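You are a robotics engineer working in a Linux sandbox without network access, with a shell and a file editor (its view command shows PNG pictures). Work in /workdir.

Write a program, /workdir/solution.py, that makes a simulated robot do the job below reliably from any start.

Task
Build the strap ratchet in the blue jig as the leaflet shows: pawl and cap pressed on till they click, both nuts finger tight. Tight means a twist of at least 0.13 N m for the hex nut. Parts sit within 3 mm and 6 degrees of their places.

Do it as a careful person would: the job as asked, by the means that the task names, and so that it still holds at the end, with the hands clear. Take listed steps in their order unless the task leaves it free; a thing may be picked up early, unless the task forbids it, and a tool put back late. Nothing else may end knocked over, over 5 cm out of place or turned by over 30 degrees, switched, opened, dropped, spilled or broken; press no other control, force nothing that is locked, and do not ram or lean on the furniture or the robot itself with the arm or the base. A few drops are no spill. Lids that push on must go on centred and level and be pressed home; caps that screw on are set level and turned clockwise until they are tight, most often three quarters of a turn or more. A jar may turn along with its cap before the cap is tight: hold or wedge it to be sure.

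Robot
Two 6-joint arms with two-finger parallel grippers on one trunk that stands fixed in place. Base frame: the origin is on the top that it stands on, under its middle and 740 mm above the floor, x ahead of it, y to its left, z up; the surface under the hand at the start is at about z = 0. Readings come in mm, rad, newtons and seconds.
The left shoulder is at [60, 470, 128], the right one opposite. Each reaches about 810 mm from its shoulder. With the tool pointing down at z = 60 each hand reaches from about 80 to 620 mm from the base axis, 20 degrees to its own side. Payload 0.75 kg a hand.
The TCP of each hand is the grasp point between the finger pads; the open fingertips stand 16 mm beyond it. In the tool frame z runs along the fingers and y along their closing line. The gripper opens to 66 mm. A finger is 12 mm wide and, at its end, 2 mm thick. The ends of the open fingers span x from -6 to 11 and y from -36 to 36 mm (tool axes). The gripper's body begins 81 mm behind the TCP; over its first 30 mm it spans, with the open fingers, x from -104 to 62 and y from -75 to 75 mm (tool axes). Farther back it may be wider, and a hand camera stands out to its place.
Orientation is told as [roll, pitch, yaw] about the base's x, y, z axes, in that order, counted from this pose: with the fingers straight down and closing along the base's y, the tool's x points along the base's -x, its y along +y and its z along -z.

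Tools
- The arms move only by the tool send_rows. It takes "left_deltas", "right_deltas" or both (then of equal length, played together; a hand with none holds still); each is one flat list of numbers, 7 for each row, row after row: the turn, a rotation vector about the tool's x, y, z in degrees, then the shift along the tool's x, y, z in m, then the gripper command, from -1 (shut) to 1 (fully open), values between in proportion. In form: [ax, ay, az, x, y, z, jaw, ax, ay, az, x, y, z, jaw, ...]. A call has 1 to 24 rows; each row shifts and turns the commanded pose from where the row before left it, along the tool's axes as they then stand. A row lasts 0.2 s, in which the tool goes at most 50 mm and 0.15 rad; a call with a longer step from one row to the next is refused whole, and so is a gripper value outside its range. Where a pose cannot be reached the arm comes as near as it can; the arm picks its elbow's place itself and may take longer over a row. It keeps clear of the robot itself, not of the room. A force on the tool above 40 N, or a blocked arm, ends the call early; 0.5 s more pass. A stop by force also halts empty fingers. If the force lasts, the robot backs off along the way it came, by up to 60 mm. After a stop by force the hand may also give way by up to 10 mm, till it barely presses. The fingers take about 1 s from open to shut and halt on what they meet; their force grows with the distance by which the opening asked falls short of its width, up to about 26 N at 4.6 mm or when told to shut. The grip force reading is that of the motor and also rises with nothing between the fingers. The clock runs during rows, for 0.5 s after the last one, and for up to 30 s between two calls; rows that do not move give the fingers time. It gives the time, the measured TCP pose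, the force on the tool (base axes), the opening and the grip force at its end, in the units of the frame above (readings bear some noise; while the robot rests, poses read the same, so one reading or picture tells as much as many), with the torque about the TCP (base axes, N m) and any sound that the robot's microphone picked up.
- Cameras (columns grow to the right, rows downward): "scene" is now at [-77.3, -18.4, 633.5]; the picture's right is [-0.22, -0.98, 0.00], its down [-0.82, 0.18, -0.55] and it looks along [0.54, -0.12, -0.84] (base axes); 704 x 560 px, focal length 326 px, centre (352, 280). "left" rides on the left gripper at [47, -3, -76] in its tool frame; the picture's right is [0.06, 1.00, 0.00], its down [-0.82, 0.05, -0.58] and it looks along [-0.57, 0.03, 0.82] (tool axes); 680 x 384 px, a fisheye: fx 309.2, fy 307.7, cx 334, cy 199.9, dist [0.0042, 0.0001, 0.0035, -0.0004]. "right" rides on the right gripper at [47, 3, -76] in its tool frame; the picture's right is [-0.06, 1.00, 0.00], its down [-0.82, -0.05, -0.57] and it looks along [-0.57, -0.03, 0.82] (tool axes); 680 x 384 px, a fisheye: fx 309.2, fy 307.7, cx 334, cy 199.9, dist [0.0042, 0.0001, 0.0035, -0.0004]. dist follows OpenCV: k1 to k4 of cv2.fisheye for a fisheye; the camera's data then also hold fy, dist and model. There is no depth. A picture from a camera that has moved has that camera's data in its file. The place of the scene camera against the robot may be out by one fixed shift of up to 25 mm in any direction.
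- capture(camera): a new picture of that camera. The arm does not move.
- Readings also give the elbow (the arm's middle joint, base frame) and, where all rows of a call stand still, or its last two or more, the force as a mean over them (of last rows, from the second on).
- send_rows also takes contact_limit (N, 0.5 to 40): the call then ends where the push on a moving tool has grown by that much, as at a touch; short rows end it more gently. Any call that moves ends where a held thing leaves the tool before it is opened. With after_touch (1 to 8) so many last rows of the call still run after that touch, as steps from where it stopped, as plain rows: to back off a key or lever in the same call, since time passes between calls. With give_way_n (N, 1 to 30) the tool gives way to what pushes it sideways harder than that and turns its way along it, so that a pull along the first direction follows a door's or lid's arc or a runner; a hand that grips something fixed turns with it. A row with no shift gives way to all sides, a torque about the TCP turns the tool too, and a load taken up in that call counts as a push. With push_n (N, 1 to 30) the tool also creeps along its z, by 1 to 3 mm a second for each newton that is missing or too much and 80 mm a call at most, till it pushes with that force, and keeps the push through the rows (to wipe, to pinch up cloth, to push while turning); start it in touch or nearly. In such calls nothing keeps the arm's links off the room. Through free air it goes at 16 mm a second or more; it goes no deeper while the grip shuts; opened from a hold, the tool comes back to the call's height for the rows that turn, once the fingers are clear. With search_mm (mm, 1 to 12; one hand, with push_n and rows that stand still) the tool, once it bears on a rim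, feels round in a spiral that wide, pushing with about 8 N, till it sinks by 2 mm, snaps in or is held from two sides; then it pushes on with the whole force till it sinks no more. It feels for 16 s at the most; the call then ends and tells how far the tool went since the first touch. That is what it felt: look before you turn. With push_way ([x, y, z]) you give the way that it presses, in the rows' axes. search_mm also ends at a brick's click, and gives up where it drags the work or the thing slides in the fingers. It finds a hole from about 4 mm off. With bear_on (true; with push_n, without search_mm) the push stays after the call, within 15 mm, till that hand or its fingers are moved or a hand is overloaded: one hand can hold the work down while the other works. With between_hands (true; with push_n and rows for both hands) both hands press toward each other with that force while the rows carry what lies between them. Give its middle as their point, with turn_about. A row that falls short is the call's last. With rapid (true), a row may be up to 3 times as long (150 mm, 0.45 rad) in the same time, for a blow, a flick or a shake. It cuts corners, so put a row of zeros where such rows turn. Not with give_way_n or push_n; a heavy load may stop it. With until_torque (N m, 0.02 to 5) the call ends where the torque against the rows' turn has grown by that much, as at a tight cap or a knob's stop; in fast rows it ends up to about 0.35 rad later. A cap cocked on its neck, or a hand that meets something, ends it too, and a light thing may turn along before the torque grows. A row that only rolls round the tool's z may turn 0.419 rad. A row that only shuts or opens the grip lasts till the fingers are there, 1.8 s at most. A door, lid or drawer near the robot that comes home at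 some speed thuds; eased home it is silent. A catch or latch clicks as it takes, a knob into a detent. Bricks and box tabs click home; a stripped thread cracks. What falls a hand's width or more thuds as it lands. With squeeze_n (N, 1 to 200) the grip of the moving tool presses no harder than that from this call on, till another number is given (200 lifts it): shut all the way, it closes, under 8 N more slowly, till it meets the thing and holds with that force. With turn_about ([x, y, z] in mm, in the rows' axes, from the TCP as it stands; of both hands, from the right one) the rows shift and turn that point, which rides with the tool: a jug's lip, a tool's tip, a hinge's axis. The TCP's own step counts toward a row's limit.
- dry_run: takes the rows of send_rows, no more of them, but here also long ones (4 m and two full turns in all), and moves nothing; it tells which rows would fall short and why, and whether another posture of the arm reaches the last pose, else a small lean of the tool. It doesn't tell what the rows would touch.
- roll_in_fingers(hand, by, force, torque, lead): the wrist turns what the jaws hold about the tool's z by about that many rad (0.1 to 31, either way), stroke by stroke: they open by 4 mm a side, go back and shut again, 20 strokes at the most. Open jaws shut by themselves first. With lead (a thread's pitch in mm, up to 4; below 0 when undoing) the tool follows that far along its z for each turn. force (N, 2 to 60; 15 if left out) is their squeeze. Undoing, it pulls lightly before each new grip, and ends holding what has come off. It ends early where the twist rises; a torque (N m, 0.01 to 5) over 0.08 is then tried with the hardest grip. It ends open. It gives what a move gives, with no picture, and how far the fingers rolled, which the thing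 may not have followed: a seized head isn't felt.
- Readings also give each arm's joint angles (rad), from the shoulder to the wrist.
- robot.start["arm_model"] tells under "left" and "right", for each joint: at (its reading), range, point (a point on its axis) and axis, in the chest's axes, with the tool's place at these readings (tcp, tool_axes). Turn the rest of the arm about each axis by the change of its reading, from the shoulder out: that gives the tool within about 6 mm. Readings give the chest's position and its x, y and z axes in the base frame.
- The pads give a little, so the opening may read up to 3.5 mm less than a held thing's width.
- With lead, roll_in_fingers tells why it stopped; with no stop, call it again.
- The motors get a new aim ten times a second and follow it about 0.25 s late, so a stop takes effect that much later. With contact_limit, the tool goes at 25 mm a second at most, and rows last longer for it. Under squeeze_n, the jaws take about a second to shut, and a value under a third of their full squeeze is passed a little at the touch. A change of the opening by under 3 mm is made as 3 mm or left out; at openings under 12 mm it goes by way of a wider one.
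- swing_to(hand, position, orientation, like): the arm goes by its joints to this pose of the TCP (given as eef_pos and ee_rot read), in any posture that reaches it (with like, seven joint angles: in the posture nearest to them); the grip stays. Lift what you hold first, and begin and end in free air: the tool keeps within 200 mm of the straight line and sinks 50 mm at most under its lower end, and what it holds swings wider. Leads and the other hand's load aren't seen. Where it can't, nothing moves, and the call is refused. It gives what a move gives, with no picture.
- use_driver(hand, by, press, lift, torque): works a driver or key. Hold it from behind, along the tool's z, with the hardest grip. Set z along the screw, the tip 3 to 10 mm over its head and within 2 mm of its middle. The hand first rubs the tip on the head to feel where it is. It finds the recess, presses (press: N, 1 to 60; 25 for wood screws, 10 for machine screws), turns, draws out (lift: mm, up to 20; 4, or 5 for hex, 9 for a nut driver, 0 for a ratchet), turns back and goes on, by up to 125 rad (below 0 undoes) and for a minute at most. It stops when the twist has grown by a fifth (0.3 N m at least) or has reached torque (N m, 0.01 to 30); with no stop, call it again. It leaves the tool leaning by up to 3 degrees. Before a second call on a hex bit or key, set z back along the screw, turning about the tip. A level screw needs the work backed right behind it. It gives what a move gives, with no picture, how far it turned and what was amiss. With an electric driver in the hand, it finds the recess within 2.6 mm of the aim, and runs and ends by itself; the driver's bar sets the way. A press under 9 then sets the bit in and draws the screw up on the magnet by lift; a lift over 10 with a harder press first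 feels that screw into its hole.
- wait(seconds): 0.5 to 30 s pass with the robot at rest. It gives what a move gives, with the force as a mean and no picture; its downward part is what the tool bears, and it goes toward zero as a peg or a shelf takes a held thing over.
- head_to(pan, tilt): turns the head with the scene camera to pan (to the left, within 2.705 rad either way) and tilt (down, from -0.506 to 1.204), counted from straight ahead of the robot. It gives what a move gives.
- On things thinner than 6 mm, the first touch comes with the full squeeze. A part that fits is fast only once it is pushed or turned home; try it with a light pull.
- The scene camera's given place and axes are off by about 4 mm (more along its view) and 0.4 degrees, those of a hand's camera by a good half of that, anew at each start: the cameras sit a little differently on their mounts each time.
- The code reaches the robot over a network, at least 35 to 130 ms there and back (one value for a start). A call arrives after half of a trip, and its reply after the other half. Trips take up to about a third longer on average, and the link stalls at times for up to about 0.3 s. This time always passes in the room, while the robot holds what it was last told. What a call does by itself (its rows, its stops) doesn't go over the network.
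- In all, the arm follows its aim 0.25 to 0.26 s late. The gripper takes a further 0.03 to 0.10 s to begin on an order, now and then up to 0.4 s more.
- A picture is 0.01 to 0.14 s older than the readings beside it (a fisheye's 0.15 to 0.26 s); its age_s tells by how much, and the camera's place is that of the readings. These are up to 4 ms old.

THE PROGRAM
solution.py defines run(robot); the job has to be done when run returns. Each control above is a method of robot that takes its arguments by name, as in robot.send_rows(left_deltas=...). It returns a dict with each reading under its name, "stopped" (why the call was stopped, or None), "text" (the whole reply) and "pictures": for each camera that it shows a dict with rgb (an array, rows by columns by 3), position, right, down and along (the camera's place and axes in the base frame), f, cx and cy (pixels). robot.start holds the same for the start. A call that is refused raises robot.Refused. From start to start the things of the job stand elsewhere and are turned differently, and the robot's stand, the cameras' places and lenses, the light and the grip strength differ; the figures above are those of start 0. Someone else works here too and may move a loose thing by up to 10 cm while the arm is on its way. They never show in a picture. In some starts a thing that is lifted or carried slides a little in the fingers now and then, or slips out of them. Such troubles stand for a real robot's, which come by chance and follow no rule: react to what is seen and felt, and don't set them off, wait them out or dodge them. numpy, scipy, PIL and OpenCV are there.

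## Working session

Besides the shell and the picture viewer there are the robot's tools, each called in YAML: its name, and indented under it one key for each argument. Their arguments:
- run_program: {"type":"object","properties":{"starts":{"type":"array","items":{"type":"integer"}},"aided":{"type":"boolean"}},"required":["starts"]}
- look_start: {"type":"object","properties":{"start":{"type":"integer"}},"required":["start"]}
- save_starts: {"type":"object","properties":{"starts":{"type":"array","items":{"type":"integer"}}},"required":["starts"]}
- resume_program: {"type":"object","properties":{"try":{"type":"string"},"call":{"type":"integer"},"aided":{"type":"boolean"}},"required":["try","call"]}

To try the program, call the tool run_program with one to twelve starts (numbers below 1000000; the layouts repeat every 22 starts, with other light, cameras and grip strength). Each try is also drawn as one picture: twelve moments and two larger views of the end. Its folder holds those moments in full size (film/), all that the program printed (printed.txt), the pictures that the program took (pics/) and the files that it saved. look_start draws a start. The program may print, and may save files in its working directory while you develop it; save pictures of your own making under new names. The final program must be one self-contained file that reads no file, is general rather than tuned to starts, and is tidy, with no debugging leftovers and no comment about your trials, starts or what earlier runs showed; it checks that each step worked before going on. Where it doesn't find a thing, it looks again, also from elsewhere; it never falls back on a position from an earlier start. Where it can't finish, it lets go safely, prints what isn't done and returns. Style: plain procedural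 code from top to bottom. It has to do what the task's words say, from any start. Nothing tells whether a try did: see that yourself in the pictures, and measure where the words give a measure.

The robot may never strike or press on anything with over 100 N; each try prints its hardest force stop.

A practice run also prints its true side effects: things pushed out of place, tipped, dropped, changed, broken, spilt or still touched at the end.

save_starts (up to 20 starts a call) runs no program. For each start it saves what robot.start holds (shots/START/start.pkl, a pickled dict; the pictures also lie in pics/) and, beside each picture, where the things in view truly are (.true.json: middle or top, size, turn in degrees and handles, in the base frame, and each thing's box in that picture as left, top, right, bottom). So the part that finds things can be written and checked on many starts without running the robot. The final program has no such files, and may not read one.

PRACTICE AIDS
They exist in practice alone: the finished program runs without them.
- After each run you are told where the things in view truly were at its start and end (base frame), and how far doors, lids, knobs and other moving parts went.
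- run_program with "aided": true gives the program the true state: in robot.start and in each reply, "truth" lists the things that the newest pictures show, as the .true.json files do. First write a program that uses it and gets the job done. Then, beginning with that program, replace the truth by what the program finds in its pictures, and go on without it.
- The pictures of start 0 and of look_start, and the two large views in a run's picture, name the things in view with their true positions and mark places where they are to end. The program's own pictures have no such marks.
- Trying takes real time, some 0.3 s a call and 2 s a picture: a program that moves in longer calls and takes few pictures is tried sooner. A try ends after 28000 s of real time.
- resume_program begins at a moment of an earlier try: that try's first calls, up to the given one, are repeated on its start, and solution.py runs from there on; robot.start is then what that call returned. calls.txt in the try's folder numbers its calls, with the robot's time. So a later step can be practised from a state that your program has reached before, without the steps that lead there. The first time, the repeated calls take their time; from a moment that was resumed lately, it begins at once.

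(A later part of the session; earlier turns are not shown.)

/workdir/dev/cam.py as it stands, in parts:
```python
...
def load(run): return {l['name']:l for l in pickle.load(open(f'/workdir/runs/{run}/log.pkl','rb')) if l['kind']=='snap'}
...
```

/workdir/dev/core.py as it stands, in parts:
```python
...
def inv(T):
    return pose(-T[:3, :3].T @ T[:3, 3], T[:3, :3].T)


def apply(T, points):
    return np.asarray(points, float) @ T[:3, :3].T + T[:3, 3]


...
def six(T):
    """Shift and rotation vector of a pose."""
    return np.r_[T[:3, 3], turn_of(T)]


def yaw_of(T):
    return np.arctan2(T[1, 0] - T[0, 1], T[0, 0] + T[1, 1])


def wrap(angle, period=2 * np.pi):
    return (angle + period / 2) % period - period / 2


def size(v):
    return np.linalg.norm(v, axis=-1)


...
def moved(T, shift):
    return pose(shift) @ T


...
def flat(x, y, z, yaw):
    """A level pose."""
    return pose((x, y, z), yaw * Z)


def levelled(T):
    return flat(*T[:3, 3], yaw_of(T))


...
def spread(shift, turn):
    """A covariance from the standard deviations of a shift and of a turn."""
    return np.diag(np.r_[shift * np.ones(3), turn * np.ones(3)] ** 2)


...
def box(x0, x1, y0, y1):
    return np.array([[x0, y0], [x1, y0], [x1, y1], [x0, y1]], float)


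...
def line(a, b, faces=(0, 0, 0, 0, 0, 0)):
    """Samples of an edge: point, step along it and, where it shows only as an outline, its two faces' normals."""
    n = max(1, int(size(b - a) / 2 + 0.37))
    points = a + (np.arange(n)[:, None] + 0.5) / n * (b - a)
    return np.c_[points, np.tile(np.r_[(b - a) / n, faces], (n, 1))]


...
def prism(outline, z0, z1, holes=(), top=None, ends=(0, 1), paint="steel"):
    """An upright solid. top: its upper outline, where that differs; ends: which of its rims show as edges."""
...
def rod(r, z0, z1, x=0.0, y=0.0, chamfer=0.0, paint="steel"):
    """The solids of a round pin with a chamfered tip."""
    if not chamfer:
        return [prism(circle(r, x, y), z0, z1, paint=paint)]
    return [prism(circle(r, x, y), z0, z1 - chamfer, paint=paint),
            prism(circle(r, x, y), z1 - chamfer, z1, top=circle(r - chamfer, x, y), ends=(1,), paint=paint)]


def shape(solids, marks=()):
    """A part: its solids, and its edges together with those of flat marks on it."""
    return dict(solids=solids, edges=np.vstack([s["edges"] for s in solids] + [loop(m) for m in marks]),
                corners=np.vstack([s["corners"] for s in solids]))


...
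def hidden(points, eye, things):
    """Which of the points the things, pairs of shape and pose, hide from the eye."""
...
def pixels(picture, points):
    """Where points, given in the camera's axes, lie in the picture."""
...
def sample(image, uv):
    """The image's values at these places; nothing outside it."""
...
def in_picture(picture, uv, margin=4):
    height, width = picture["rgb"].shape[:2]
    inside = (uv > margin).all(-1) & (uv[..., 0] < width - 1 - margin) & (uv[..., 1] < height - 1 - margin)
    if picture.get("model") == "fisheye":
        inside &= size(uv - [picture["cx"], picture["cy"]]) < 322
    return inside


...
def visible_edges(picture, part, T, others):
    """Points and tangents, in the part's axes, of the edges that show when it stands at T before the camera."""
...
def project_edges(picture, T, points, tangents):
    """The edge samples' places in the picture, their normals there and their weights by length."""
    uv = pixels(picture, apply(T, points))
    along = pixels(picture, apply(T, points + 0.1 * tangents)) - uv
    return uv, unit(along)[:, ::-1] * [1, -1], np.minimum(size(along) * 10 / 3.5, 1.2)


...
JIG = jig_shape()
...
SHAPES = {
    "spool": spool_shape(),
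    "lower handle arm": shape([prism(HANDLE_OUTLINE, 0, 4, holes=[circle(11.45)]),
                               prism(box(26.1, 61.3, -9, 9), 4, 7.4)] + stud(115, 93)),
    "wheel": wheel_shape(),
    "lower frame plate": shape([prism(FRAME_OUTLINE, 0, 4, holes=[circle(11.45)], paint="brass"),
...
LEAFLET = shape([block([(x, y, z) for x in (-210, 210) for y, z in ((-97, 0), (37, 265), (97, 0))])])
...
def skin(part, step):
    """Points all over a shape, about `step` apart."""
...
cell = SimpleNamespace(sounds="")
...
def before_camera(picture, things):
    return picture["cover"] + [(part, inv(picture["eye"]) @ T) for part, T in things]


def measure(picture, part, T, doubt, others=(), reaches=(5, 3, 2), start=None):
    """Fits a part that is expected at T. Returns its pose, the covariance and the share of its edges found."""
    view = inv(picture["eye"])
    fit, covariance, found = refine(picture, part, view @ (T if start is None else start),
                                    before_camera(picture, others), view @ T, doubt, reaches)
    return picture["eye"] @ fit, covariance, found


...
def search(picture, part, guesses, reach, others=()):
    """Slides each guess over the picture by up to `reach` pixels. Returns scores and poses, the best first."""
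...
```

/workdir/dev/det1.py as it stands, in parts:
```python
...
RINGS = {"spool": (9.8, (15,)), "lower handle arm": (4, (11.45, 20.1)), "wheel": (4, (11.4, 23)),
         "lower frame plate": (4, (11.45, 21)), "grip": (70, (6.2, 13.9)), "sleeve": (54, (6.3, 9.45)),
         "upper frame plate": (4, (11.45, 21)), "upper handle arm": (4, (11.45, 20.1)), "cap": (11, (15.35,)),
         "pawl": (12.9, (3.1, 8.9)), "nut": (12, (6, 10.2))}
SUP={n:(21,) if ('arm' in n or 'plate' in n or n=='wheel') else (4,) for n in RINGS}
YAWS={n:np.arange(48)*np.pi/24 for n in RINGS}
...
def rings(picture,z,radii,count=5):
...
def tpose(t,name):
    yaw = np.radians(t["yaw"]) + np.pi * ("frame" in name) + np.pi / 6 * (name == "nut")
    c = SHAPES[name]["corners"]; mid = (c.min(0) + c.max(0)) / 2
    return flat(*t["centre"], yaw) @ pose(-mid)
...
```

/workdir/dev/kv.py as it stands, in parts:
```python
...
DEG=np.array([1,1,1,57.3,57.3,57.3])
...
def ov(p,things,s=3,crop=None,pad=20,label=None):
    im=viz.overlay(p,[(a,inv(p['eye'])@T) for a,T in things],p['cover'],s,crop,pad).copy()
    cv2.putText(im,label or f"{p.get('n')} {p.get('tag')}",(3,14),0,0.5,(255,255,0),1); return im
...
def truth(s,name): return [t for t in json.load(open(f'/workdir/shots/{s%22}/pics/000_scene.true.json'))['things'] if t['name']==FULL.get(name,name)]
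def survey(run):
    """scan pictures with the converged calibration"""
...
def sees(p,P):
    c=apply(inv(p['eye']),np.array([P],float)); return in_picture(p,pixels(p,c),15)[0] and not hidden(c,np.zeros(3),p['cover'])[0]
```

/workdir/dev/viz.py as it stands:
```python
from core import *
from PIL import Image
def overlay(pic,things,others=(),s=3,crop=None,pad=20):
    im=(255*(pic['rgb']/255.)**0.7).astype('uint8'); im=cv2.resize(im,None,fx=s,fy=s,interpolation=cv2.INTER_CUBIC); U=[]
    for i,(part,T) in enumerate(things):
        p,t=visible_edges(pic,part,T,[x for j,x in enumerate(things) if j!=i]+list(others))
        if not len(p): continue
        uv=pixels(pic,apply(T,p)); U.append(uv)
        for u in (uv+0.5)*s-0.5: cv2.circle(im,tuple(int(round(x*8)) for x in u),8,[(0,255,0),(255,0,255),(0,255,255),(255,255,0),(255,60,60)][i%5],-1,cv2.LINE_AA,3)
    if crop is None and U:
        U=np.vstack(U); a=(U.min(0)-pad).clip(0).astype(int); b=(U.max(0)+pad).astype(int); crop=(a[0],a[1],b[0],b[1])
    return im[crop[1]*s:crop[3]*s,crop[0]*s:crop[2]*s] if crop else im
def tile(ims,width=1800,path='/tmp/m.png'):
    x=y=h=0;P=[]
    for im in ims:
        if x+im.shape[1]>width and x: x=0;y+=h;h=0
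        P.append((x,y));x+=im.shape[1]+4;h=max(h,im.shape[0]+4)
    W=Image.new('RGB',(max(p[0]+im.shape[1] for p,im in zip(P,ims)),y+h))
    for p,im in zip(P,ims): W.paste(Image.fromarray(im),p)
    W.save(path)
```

```bash
cd /workdir/dev && sed -i "s|^def rundir(n): .*|def rundir(n): return (glob.glob(f'/workdir/runs/{n}') or sorted(glob.glob(f'/workdir/runs/{n}*')))[-1]|" kv.py && cat > det2.py <<'E'
from det1 import *
SK={n:skin(SHAPES[n],3) for n in SHAPES}
def colour(p,name,T):
    c=apply(inv(p['eye'])@T,SK[name]); uv=pixels(p,c); ok=in_picture(p,uv)&~hidden(c,np.zeros(3),p['cover'])
    t=sample(p['tones'],uv[ok]); return np.r_[np.median(t[:,0]),np.median(t[:,1:]/(t[:,:1]+0.1),0)] if ok.any() else np.zeros(3)
out=[]
for s in map(int,sys.argv[1:]):
    P=survey(f'036_start{s}'); cell.furniture[1]=(LEAFLET,moved(cell.furniture[1][1],(cell.jig-cell.jig_guess)[:3,3]*[1,1,0])); t0=tm.time()
    for name,(z,radii) in RINGS.items():
        T=[tpose(t,name) for t in truth(s,name)]
        for ip,p in enumerate(P):
            pts,sc=rings(p,z+SUP[name][0],radii)
            for q,c in zip(pts,sc):
                if c<0.42: continue
                others=cell.furniture+[(JIG,cell.jig)]
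                g=search(p,SHAPES[name],[flat(*(q-z*Z),a) for a in YAWS[name]],0)
                if not g: continue
                U=levelled(g[0][1])
                F,cov,f=measure(p,SHAPES[name],U,spread([5,5,5],[0.005,0.005,0.2]),others,(4,3,2))
                V=inv(p['eye'])@F; pt,tg=visible_edges(p,SHAPES[name],V,before_camera(p,others))
                L=project_edges(p,V,pt,tg)[2].sum() if len(pt) else 0
                pt0,_=visible_edges(dict(p,cx=1000,cy=1000,rgb=np.zeros((2000,2000,0)),model='x'),SHAPES[name],V,[])
                d=min([size(F[:2,3]-W[:2,3]) for W in T]+[99])
                near=min(((size(F[:2,3]-tpose(t,n)[:2,3]),n) for n in RINGS for t in truth(s,n)))
                out.append(dict(s=s,name=name,ip=ip,ring=c,f=f,L=L,vis=len(pt)/max(len(pt0),1),d=d,F=F,col=colour(p,name,F),near=near[1] if near[0]<25 else '-',slant=np.degrees(np.arctan2(size((q-p['eye'][:3,3])[:2]),p['eye'][2,3]))))
    print(s,tm.time()-t0,len(out))
pickle.dump(out,open('/tmp/c%s.pkl'%sys.argv[1],'wb'))
E
(OMP_NUM_THREADS=1 python3 det2.py 0 1 4 & OMP_NUM_THREADS=1 python3 det2.py 8 10 15; wait)
cat > det3.py <<'E'
from det1 import *
C=pickle.load(open('/tmp/c0.pkl','rb'))+pickle.load(open('/tmp/c8.pkl','rb'))
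for n in RINGS:
    G=[c for c in C if c['name']==n and c['d']<12]; B=[c for c in C if c['name']==n and c['d']>=12]
    pc=lambda G,k:np.percentile([c[k] for c in G],[0,10,50,100],axis=0).T.round(2).tolist()
    print(n,len(G),len(B),'f',pc(G,'f'),'vis',pc(G,'vis'),'col',pc(G,'col'),'z',np.percentile([c['F'][2,3] for c in G],[0,10,50,90,100]))
    for c in sorted(B,key=lambda c:-c['f'])[:5]: print('     bad',c['s'],c['ip'],'ring %.2f f %.2f L %d vis %.2f'%(c['ring'],c['f'],c['L'],c['vis']),c['near'],c['col'],c['F'][:3,3].round(),'%d'%c['slant'])
E
python3 det3.py
```

```text
0 34.74405479431152 576
1 37.179776430130005 1165
4 37.440041303634644 1761
8 44.6664502620697 744
10 33.93044376373291 1290
15 37.23502159118652 1888
spool 22 311 f [0.74, 0.77, 0.89, 0.97] vis [0.34, 0.99, 1.0, 1.0] col [[0.78, 0.82, 1.18, 1.58], [0.04, 0.07, 0.13, 0.25], [0.12, 0.13, 0.19, 0.26]] z [-1.74 -0.96  0.7   3.34  3.83]
     bad 4 8 ring 0.60 f 0.65 L 52 vis 0.28 cap [0.64 0.08 0.08] [ 492. -122.    6.] 29
     bad 0 24 ring 0.45 f 0.58 L 104 vis 1.00 - [1.46 0.17 0.18] [310. 126.   3.] 45
     bad 1 0 ring 0.44 f 0.56 L 152 vis 1.00 - [1.3  0.07 0.18] [446. 338.   6.] 47
     bad 8 22 ring 0.44 f 0.55 L 65 vis 0.57 - [1.02 0.1  0.53] [336. 253.   2.] 44
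     bad 15 22 ring 0.46 f 0.52 L 94 vis 0.79 - [1.06 0.2  0.4 ] [296. 318.   2.] 36
lower handle arm 15 241 f [0.7, 0.72, 0.78, 0.97] vis [0.36, 0.53, 0.78, 1.0] col [[1.13, 1.2, 1.51, 2.78], [-0.09, -0.08, 0.02, 0.03], [0.04, 0.05, 0.08, 0.11]] z [18.3  20.05 21.74 22.76 24.03]
     bad 4 21 ring 0.79 f 0.86 L 214 vis 1.00 lower handle arm [1.77 0.06 0.11] [415. 392.  22.] 34
     bad 4 17 ring 0.48 f 0.84 L 46 vis 0.13 lower frame plate [1.21 0.23 0.64] [380. 266.  23.] 11
     bad 10 0 ring 0.62 f 0.78 L 61 vis 0.22 lower frame plate [1.09 0.22 0.66] [298. 211.  25.] 34
     bad 15 0 ring 0.67 f 0.78 L 61 vis 0.22 lower frame plate [0.91 0.27 0.71] [293. 217.  23.] 34
     bad 4 16 ring 0.74 f 0.74 L 227 vis 1.00 lower handle arm [1.17 0.07 0.13] [416. 393.  23.] 33
wheel 40 138 f [0.74, 0.79, 0.92, 0.98] vis [0.67, 0.85, 1.0, 1.0] col [[0.75, 0.81, 0.94, 1.62], [-0.03, -0.01, 0.05, 0.16], [0.01, 0.02, 0.08, 0.12]] z [20.57 21.18 22.4  23.26 23.84]
     bad 4 17 ring 0.46 f 0.52 L 59 vis 0.52 lower frame plate [0.93 0.24 0.62] [380. 267.  21.] 11
     bad 15 15 ring 0.54 f 0.52 L 52 vis 0.70 lower frame plate [1.27 0.2  0.63] [293. 218.  20.] 43
     bad 0 23 ring 0.72 f 0.52 L 79 vis 1.00 lower frame plate [0.84 0.38 0.73] [228. 137.  20.] 43
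     bad 8 14 ring 0.79 f 0.51 L 82 vis 1.00 lower frame plate [1.09 0.12 0.69] [322. 158.  20.] 40
     bad 0 22 ring 0.73 f 0.50 L 73 vis 1.00 lower handle arm [2.18 0.04 0.08] [316. 236.  20.] 44
lower frame plate 15 217 f [0.67, 0.76, 0.79, 0.93] vis [0.22, 0.25, 0.66, 1.0] col [[0.83, 0.88, 1.01, 1.51], [0.1, 0.14, 0.22, 0.37], [0.63, 0.67, 0.71, 0.8]] z [18.13 20.87 22.24 23.39 24.08]
     bad 4 17 ring 0.49 f 0.98 L 53 vis 0.21 lower frame plate [1.14 0.23 0.65] [380. 267.  21.] 11
     bad 4 16 ring 0.48 f 0.83 L 222 vis 1.00 lower frame plate [0.91 0.26 0.71] [380. 267.  22.] 31
     bad 1 26 ring 0.42 f 0.80 L 47 vis 0.24 wheel [0.94 0.07 0.09] [ 304. -174.   23.] 46
     bad 1 0 ring 0.50 f 0.73 L 44 vis 0.17 upper frame plate [1.46 0.15 0.68] [289. 327.  21.] 37
     bad 4 14 ring 0.77 f 0.71 L 126 vis 0.57 lower frame plate [0.79 0.3  0.73] [380. 266.  24.] 43
grip 6 317 f [0.91, 0.91, 0.95, 0.98] vis [0.64, 0.82, 1.0, 1.0] col [[0.96, 0.98, 1.09, 1.24], [1.08, 1.1, 1.12, 1.15], [0.5, 0.51, 0.53, 0.56]] z [-0.41 -0.32  4.4   8.37  9.48]
     bad 15 12 ring 0.46 f 0.52 L 28 vis 0.40 - [0.8  0.05 0.16] [508.  87.   4.] 28
     bad 8 16 ring 0.72 f 0.52 L 59 vis 0.84 - [ 3.28 -0.07  0.02] [175. 199.   3.] 28
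     bad 10 23 ring 0.49 f 0.51 L 33 vis 0.52 - [0.79 0.03 0.11] [537. -86.   5.] 32
     bad 10 0 ring 0.49 f 0.50 L 49 vis 0.65 - [0.53 0.26 0.27] [285. 177.  -0.] 28
     bad 8 5 ring 0.47 f 0.49 L 78 vis 0.85 - [ 0.79 -0.25 -0.32] [325. -83.   3.] 18
sleeve 28 416 f [0.81, 0.91, 0.97, 1.0] vis [0.7, 1.0, 1.0, 1.0] col [[0.67, 0.71, 0.87, 1.17], [0.26, 0.3, 0.37, 0.5], [0.57, 0.64, 0.68, 0.75]] z [-0.14  0.17  1.55  3.2   7.51]
     bad 4 17 ring 0.43 f 0.73 L 18 vis 0.41 lower frame plate [0.58 0.31 0.33] [374. 270.   5.] 10
     bad 8 22 ring 0.71 f 0.69 L 39 vis 0.73 upper handle arm [0.87 0.05 0.19] [171. 301.   5.] 30
     bad 10 21 ring 0.67 f 0.69 L 43 vis 0.81 lower handle arm [0.7  0.19 0.18] [336. 354.   7.] 30
     bad 10 23 ring 0.59 f 0.66 L 28 vis 0.53 - [0.7  0.   0.07] [ 496. -239.    3.] 31
     bad 0 15 ring 0.64 f 0.64 L 51 vis 1.00 upper handle arm [0.83 0.14 0.11] [ 95. 284.   8.] 23
upper frame plate 22 210 f [0.76, 0.79, 0.9, 0.96] vis [0.24, 0.41, 0.98, 1.0] col [[0.95, 1.15, 1.81, 2.65], [0.05, 0.06, 0.16, 0.21], [0.62, 0.63, 0.67, 0.71]] z [19.63 19.98 21.39 22.6  23.11]
     bad 4 17 ring 0.49 f 0.97 L 44 vis 0.19 lower frame plate [1.18 0.23 0.64] [380. 267.  21.] 11
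     bad 4 16 ring 0.79 f 0.95 L 174 vis 0.96 upper frame plate [1.55 0.22 0.69] [308. 243.  23.] 26
     bad 8 13 ring 0.80 f 0.90 L 82 vis 0.37 lower frame plate [1.01 0.1  0.71] [322. 158.  20.] 24
     bad 10 0 ring 0.63 f 0.79 L 56 vis 0.26 lower frame plate [1.09 0.22 0.66] [299. 213.  22.] 34
     bad 15 0 ring 0.68 f 0.78 L 60 vis 0.29 lower frame plate [0.91 0.26 0.7 ] [293. 219.  20.] 34
upper handle arm 7 249 f [0.86, 0.88, 0.9, 0.98] vis [0.66, 0.86, 1.0, 1.0] col [[2.22, 2.25, 2.63, 3.14], [-0.1, -0.09, 0.0, 0.04], [0.04, 0.05, 0.06, 0.1]] z [19.51 19.98 21.81 22.75 23.49]
     bad 0 16 ring 0.79 f 0.98 L 86 vis 0.49 upper frame plate [2.66 0.15 0.63] [157. 155.  26.] 35
     bad 8 17 ring 0.79 f 0.96 L 189 vis 1.00 lower handle arm [ 1.76 -0.08  0.07] [404. 258.  22.] 15
     bad 10 16 ring 0.78 f 0.95 L 101 vis 0.53 upper frame plate [2.09 0.14 0.63] [226. 197.  28.] 28
     bad 1 16 ring 0.76 f 0.94 L 94 vis 0.41 upper frame plate [1.35 0.16 0.69] [289. 327.  29.] 15
     bad 4 15 ring 0.79 f 0.91 L 155 vis 1.00 upper handle arm [2.13 0.04 0.09] [206. 319.  25.] 27
cap 38 277 f [0.34, 0.77, 0.96, 1.0] vis [0.57, 0.98, 1.0, 1.0] col [[0.42, 0.49, 0.58, 0.97], [-0.03, 0.01, 0.07, 0.28], [-0.01, 0.06, 0.11, 0.28]] z [-0.59  0.83  1.9   3.52  6.16]
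     bad 4 28 ring 0.89 f 0.97 L 33 vis 1.00 cap [0.48 0.08 0.08] [ 494. -124.    2.] 37
     bad 4 29 ring 0.92 f 0.96 L 37 vis 1.00 cap [0.5  0.07 0.07] [ 495. -124.    3.] 27
     bad 10 13 ring 0.49 f 0.82 L 35 vis 1.00 spool [0.8  0.1  0.12] [147. -44.   2.] 34
     bad 10 14 ring 0.45 f 0.78 L 27 vis 1.00 spool [0.81 0.16 0.18] [147. -40.   3.] 46
     bad 1 13 ring 0.43 f 0.76 L 32 vis 1.00 spool [0.89 0.12 0.19] [ 70. -76.   3.] 40
pawl 27 504 f [0.53, 0.83, 0.96, 1.0] vis [0.38, 0.68, 1.0, 1.0] col [[0.67, 0.81, 0.99, 1.41], [0.71, 0.79, 1.16, 1.45], [0.05, 0.07, 0.13, 0.2]] z [-0.08  1.31  2.14  2.96  4.  ]
     bad 0 17 ring 0.56 f 0.85 L 30 vis 1.00 nut [1.28 0.06 0.13] [341. -32.   6.] 46
     bad 1 17 ring 0.55 f 0.84 L 17 vis 0.54 nut [0.79 0.07 0.17] [200.  22.   3.] 43
     bad 0 28 ring 0.48 f 0.82 L 25 vis 0.66 - [ 0.63 -0.03 -0.22] [279.  20.   4.] 45
     bad 8 0 ring 0.53 f 0.78 L 17 vis 0.44 nut [1.13 0.04 0.19] [467. -77.   3.] 39
     bad 15 9 ring 0.66 f 0.75 L 36 vis 0.84 nut [1.25 0.09 0.16] [ 266. -231.    6.] 44
nut 92 457 f [0.8, 0.84, 0.9, 0.99] vis [0.53, 0.98, 1.0, 1.0] col [[0.77, 0.97, 1.16, 1.91], [-0.01, 0.04, 0.1, 0.26], [0.07, 0.11, 0.17, 0.25]] z [1.55 2.02 3.22 3.95 4.5 ]
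     bad 0 28 ring 0.53 f 0.74 L 23 vis 0.73 - [ 0.6  -0.   -0.19] [277.  20.   4.] 45
     bad 10 12 ring 0.50 f 0.71 L 9 vis 0.32 - [ 0.98 -0.04 -0.12] [ 331. -190.    5.] 45
     bad 10 23 ring 0.60 f 0.70 L 26 vis 0.66 - [ 0.7  -0.12 -0.32] [329.  75.   4.] 33
     bad 10 6 ring 0.66 f 0.70 L 24 vis 0.59 - [ 0.75 -0.11 -0.23] [268.  74.   4.] 30
     bad 1 6 ring 0.60 f 0.69 L 28 vis 0.71 - [ 0.86 -0.07 -0.15] [270. 222.   4.] 38
```

```bash
cd /workdir/dev && cat > det4.py <<'E'
from det1 import *
C=pickle.load(open('/tmp/c0.pkl','rb'))+pickle.load(open('/tmp/c8.pkl','rb'))
ims=[]
for s in (8,4,1):
    P=survey(f'036_start{s}')
    for c in C:
        if c['s']==s and 'lower' in c['name'] and c['near']==c['name'] and c['vis']>0.6:
            ims.append(ov(P[c['ip']],[(SHAPES[c['name']],c['F'])],3,label='%d %d f %.2f'%(s,c['ip'],c['f'])))
viz.tile(ims[:14])
for n in ('lower handle arm','lower frame plate'):
    for c in sorted([c for c in C if c['name']==n and c['near']!=n and c['vis']>0.5],key=lambda c:-c['f'])[:6]: print(n,c['s'],c['ip'],'ring %.2f f %.2f L %d vis %.2f'%(c['ring'],c['f'],c['L'],c['vis']),c['near'],c['col'])
E
python3 det4.py
```

```text
lower handle arm 10 16 ring 0.78 f 0.66 L 146 vis 0.57 upper frame plate [2.09 0.14 0.63]
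lower handle arm 15 15 ring 0.78 f 0.65 L 252 vis 1.00 upper handle arm [2.5  0.01 0.07]
lower handle arm 4 15 ring 0.79 f 0.62 L 229 vis 1.00 upper handle arm [2.04 0.05 0.1 ]
lower handle arm 0 14 ring 0.77 f 0.61 L 204 vis 0.73 upper frame plate [1.83 0.19 0.67]
lower handle arm 8 23 ring 0.69 f 0.60 L 125 vis 0.72 upper frame plate [0.96 0.12 0.7 ]
lower handle arm 10 15 ring 0.79 f 0.59 L 231 vis 1.00 upper handle arm [2.18 0.   0.04]
lower frame plate 10 14 ring 0.79 f 0.65 L 141 vis 0.58 upper frame plate [1.41 0.18 0.66]
lower frame plate 0 14 ring 0.80 f 0.62 L 208 vis 0.90 upper frame plate [1.76 0.19 0.66]
lower frame plate 15 14 ring 0.80 f 0.62 L 144 vis 0.55 upper frame plate [1.48 0.2  0.69]
lower frame plate 8 23 ring 0.71 f 0.61 L 143 vis 0.81 upper frame plate [0.95 0.13 0.69]
lower frame plate 10 16 ring 0.80 f 0.60 L 129 vis 0.57 upper frame plate [2.1  0.14 0.63]
lower frame plate 0 16 ring 0.78 f 0.60 L 172 vis 0.71 lower handle arm [1.86 0.02 0.06]
```

View /tmp/m.png

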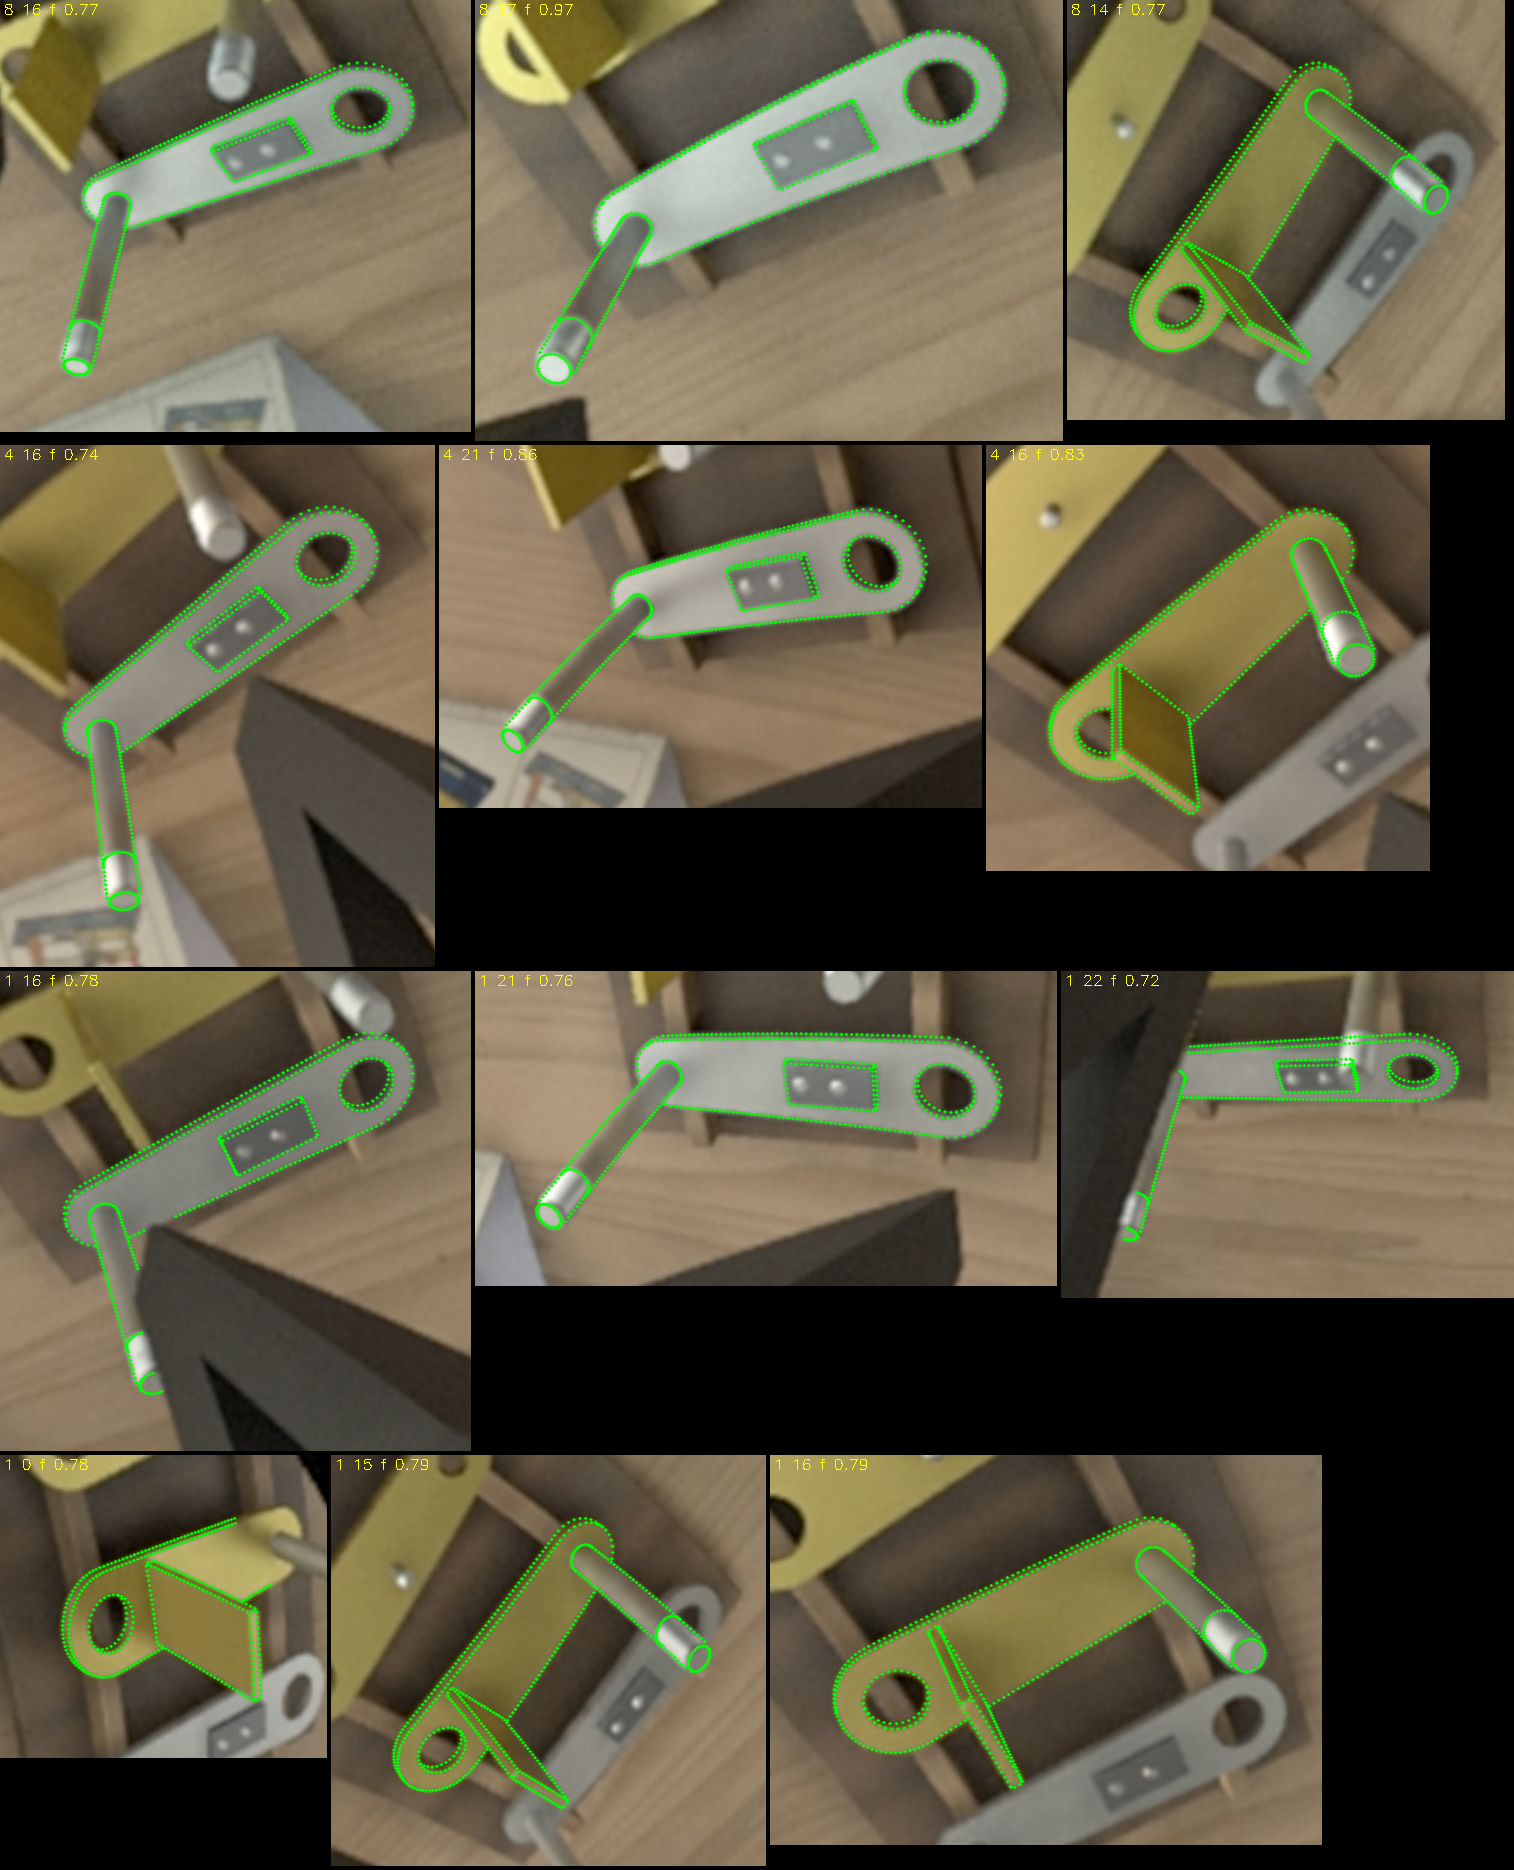

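```bash
cd /workdir/dev && cat > v3.py <<'E'
from det1 import *
for nm,parts in (('board',['wheel']),('rest',['lower handle arm','lower frame plate','upper frame plate','upper handle arm'])):
    R={}
    for s in range(22):
        t=truth(s,nm)[0]; B=flat(*t['centre'][:2],0,np.radians(t['yaw']))
        for n in parts:
            for k,U in enumerate(sorted([inv(B)@tpose(t,n) for t in truth(s,n)],key=lambda U:U[0,3])): R.setdefault((n,k),[]).append(np.r_[U[:3,3],wrap(yaw_of(U)+1)*57.3-57.3])
    for k,v in R.items(): print(k,np.mean(v,0),np.std(v,0))
# rectified views
ims=[]
for s,nm in ((15,'board'),(0,'board'),(15,'rest'),(1,'rest')):
    P=survey(f'036_start{s}'); t=truth(s,nm)[0]; B=flat(*t['centre'][:2],0,np.radians(t['yaw']))
    g=np.stack(np.meshgrid(np.arange(-170,170,.4),np.arange(-130,130,.4),9.0),-1)[:,:,0][...,[1,0,2]]
    best=sorted(P,key=lambda p:-sum(sees(p,apply(B,q)) for q in product((-90,0,90),(-120,0,120),(9,)))+size(p['eye'][:3,3]-B[:3,3])/300)[0]
    im=sample(best['rgb'],pixels(best,apply(inv(best['eye'])@B,g))); im=(255*(im/255)**.7).astype('uint8').copy()
    for k in range(-150,151,50): cv2.putText(im,str(k),(int((k+170)/.4),12),0,.4,(255,255,0)); cv2.line(im,(int((k+170)/.4),0),(int((k+170)/.4),20),(255,255,0))
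    for k in range(-100,101,50): cv2.putText(im,str(k),(0,int((k+130)/.4)),0,.4,(255,255,0)); cv2.line(im,(0,int((k+130)/.4)),(20,int((k+130)/.4)),(255,255,0))
    print(apply(inv(B),best['eye'][:3,3])); ims.append(im)
viz.tile(ims)
E
python3 v3.py
```

```text
('wheel', 0) [-59.97   0.07  21.     0.  ] [0.23 0.34 0.   0.  ]
('wheel', 1) [40.    0.08 21.    0.  ] [0.1  0.41 0.   0.  ]
('lower handle arm', 0) [-57.2  109.96  20.5    0.  ] [0.72 0.36 0.   0.  ]
('lower frame plate', 0) [  50.13   35.05   21.   -180.01] [0.37 0.4  0.   0.  ]
('upper frame plate', 0) [  49.94  -39.97   21.   -180.01] [0.44 0.4  0.   0.  ]
('upper handle arm', 0) [ -57.56 -115.09   21.      0.  ] [0.62 0.33 0.   0.  ]
[-445.34   60.73  225.79]
[-399.38   43.86  231.32]
[ 546.36 -179.36  306.21]
[396.22 -69.08 229.89]
```

View /tmp/m.png

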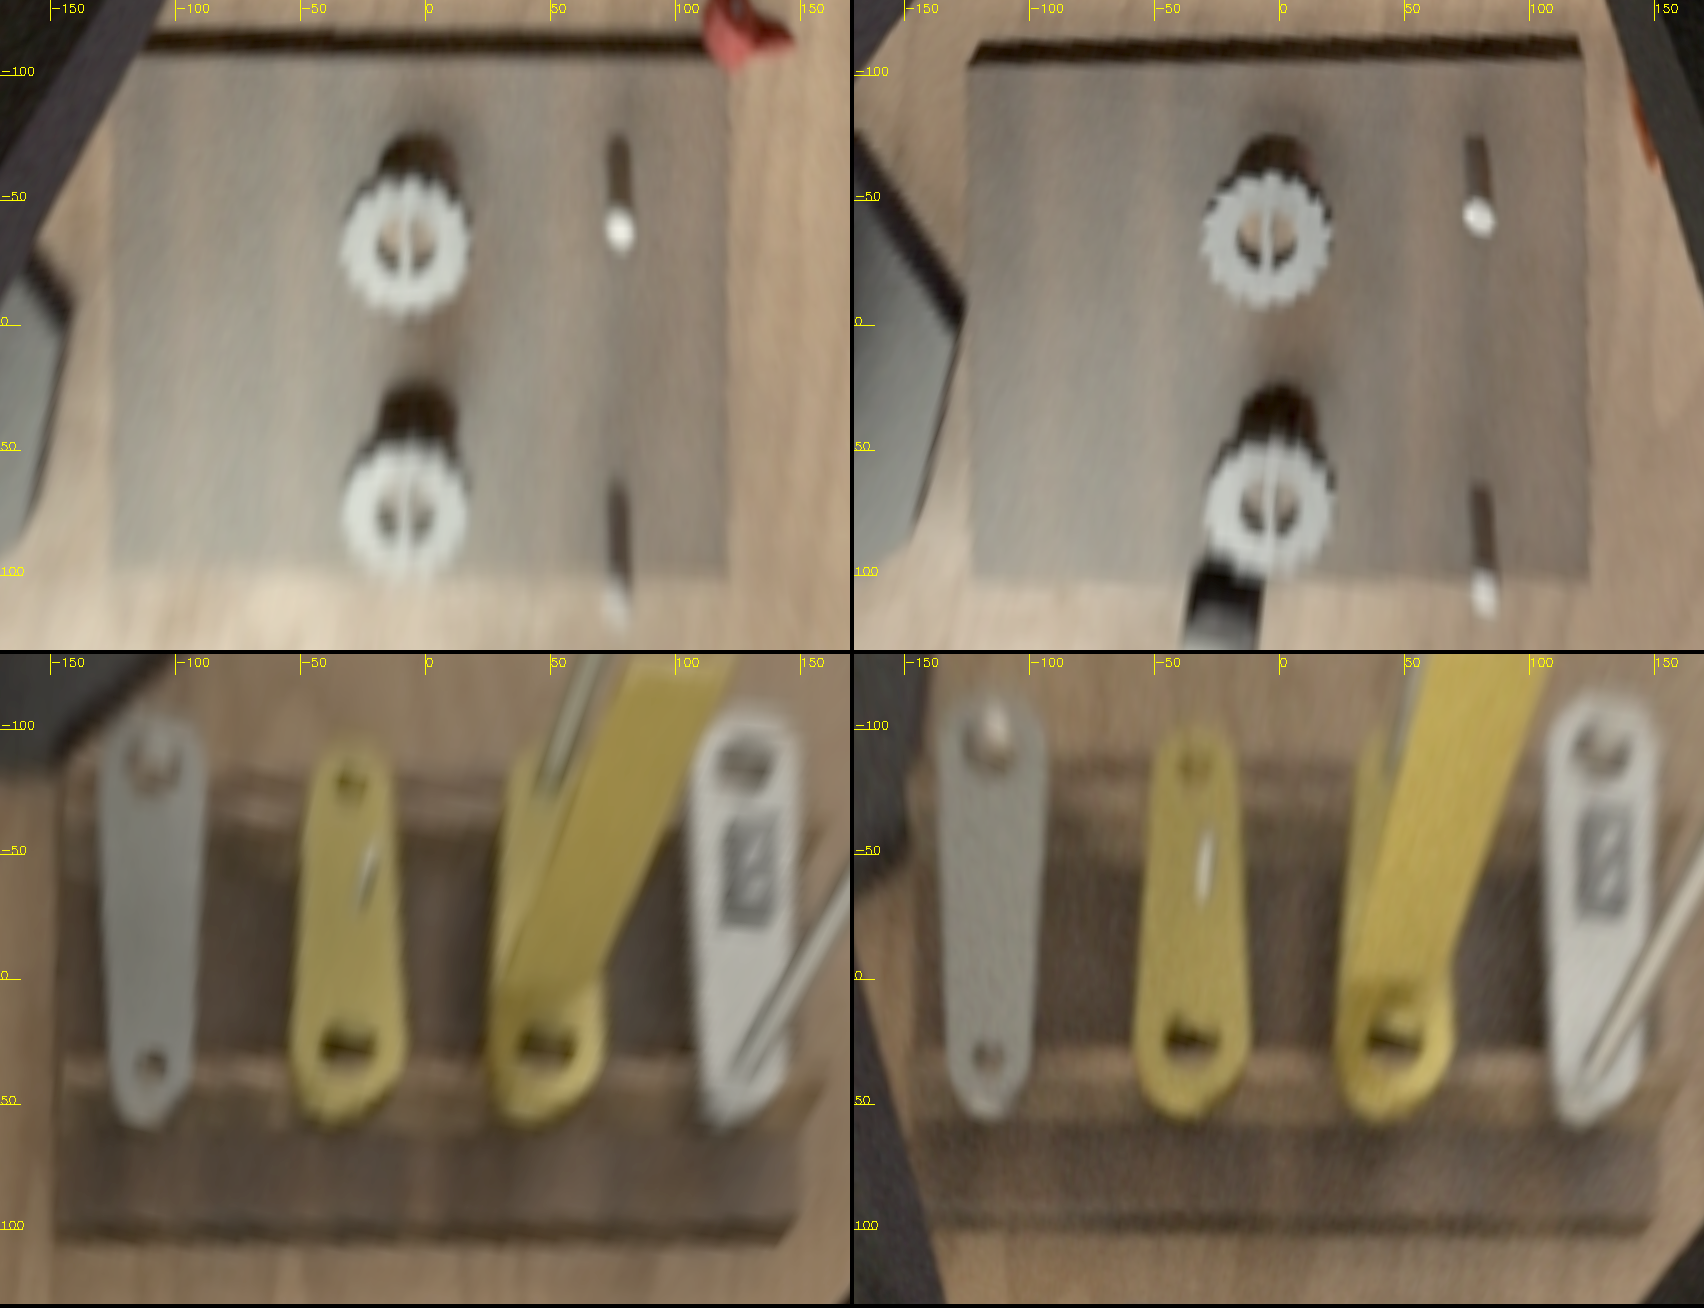

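```bash
cd /workdir/dev && cat > v4.py <<'E'
from det1 import *
BOARD=shape([prism(box(-105,105,-125,125),0,9)]+rod(15,9,21,-60)+rod(15,9,21,40)+rod(4.5,9,27,-70,80)+rod(4.5,9,27,70,80))
REST=shape([prism(box(-90,90,-150,150),0,9)]+[prism(box(x-4,x+4,-145,145),9,21) for x in (-45,45)])
C=pickle.load(open('/tmp/c0.pkl','rb'))+pickle.load(open('/tmp/c8.pkl','rb'))
ims=[]
for s,nm,n,ip,slot in ((15,'board','wheel',None,None),(0,'board','wheel',None,None),(15,'rest','upper frame plate',15,flat(50,-40,21,np.pi)),(8,'rest','upper frame plate',None,flat(50,-40,21,np.pi))):
    P=survey(f'036_start{s}'); t=truth(s,nm)[0]; B=flat(*t['centre'][:2],0,np.radians(t['yaw']))
    c=sorted([c for c in C if c['s']==s and c['name']==n and c['near']==n and c['f']>.75 and c['vis']>.8],key=lambda c:c['slant'])[0]
    p=P[c['ip']]; S=BOARD if nm=='board' else REST
    if slot is not None: B=c['F']@inv(slot)
    F,_,f=measure(p,S,B,spread([5,5,1],[.002,.002,.03]),[],(7,5,3,2)); print(f,six(inv(B)@F)*DEG)
    ims.append(ov(p,[(S,F)],2))
viz.tile(ims)
E
python3 v4.py
```

```text
0.6498668195335644 [-1.06 -1.46 -0.04  0.02  0.02 -0.18]
0.6990019552849732 [ 1.78 -3.7  -1.6  -0.08  0.03  0.51]
0.5342212598334332 [-2.02 -0.61  0.25  0.03 -0.05  0.06]
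0.45939441504318573 [-1.68  0.62  0.12 -0.06 -0.06 -0.1 ]
```

View /tmp/m.png

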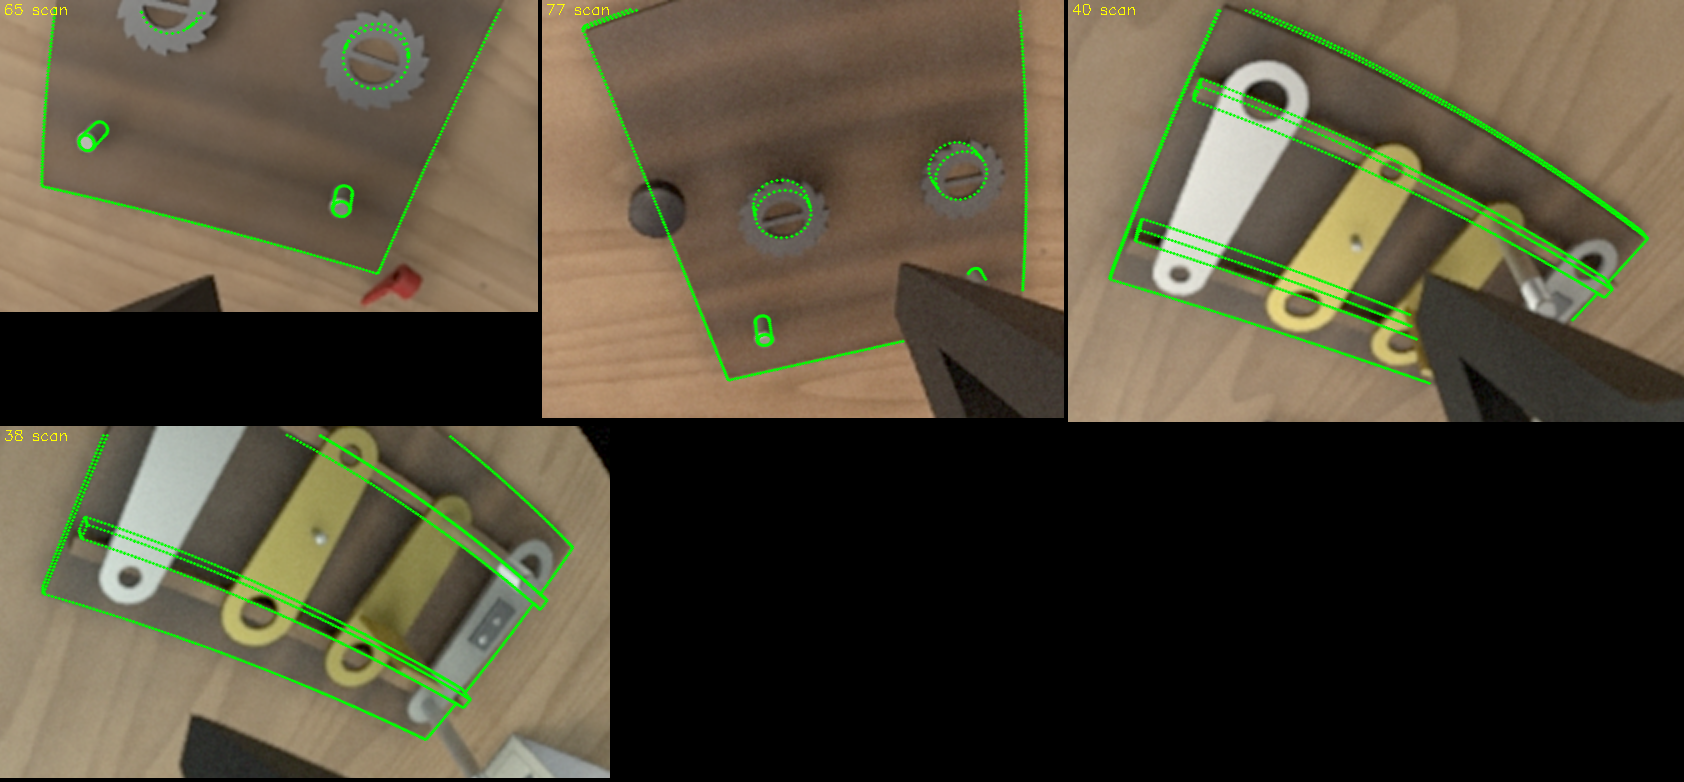

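```bash
cd /workdir/dev && cat > v5.py <<'E'
from det1 import *
C=pickle.load(open('/tmp/c0.pkl','rb'))+pickle.load(open('/tmp/c8.pkl','rb'))
D=[]
SL={'lower handle arm':flat(-57.5,110,21,0),'lower frame plate':flat(50,35,21,np.pi),'upper frame plate':flat(50,-40,21,np.pi),'upper handle arm':flat(-57.5,-115,21,0)}
for s in (0,1,4,8,10,15):
    P=survey(f'036_start{s}')
    for c in C:
        if c['s']==s and c['name']=='upper frame plate' and c['near']==c['name'] and c['f']>.75 and c['vis']>.9 and c['slant']<36:
            B=c['F']@inv(SL[c['name']]); D.append((P[c['ip']],B))
print(len(D))
def sc(S): return np.mean([measure(p,S,B,spread([.3,.3,.3],[.001,.001,.002]),[(SHAPES[n],B@T) for n,T in SL.items()],(2,))[2] for p,B in D])
for x in (-50,-47,-45,-43,45,50,53,55,57,60): print(x,[round(sc(shape([prism(box(x-w,x+w,-145,145),9,21,ends=(1,))])),2) for w in (3,4,5,6)])
for z in (3,6,9,12): print('z',z,[round(sc(shape([prism(box(-w,w,-150,150),0,z)])),2) for w in (88,90,92)])
E
python3 v5.py
```

```text
4
-50 [np.float64(0.08), np.float64(0.5), np.float64(0.86), np.float64(0.64)]
-47 [np.float64(0.38), np.float64(0.05), np.float64(0.07), np.float64(0.09)]
-45 [np.float64(0.06), np.float64(0.04), np.float64(0.02), np.float64(0.03)]
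-43 [np.float64(0.34), np.float64(0.05), np.float64(0.04), np.float64(0.03)]
45 [np.float64(0.74), np.float64(0.36), np.float64(0.3), np.float64(0.21)]
50 [np.float64(0.48), np.float64(0.48), np.float64(0.79), np.float64(0.49)]
53 [np.float64(0.43), np.float64(0.47), np.float64(0.82), np.float64(0.47)]
55 [np.float64(0.38), np.float64(0.08), np.float64(0.07), np.float64(0.12)]
57 [np.float64(0.09), np.float64(0.08), np.float64(0.07), np.float64(0.08)]
60 [np.float64(0.46), np.float64(0.47), np.float64(0.18), np.float64(0.1)]
z 3 [np.float64(0.47), np.float64(0.68), np.float64(0.78)]
z 6 [np.float64(0.56), np.float64(0.77), np.float64(0.73)]
z 9 [np.float64(0.73), np.float64(0.73), np.float64(0.43)]
z 12 [np.float64(0.63), np.float64(0.36), np.float64(0.36)]
```

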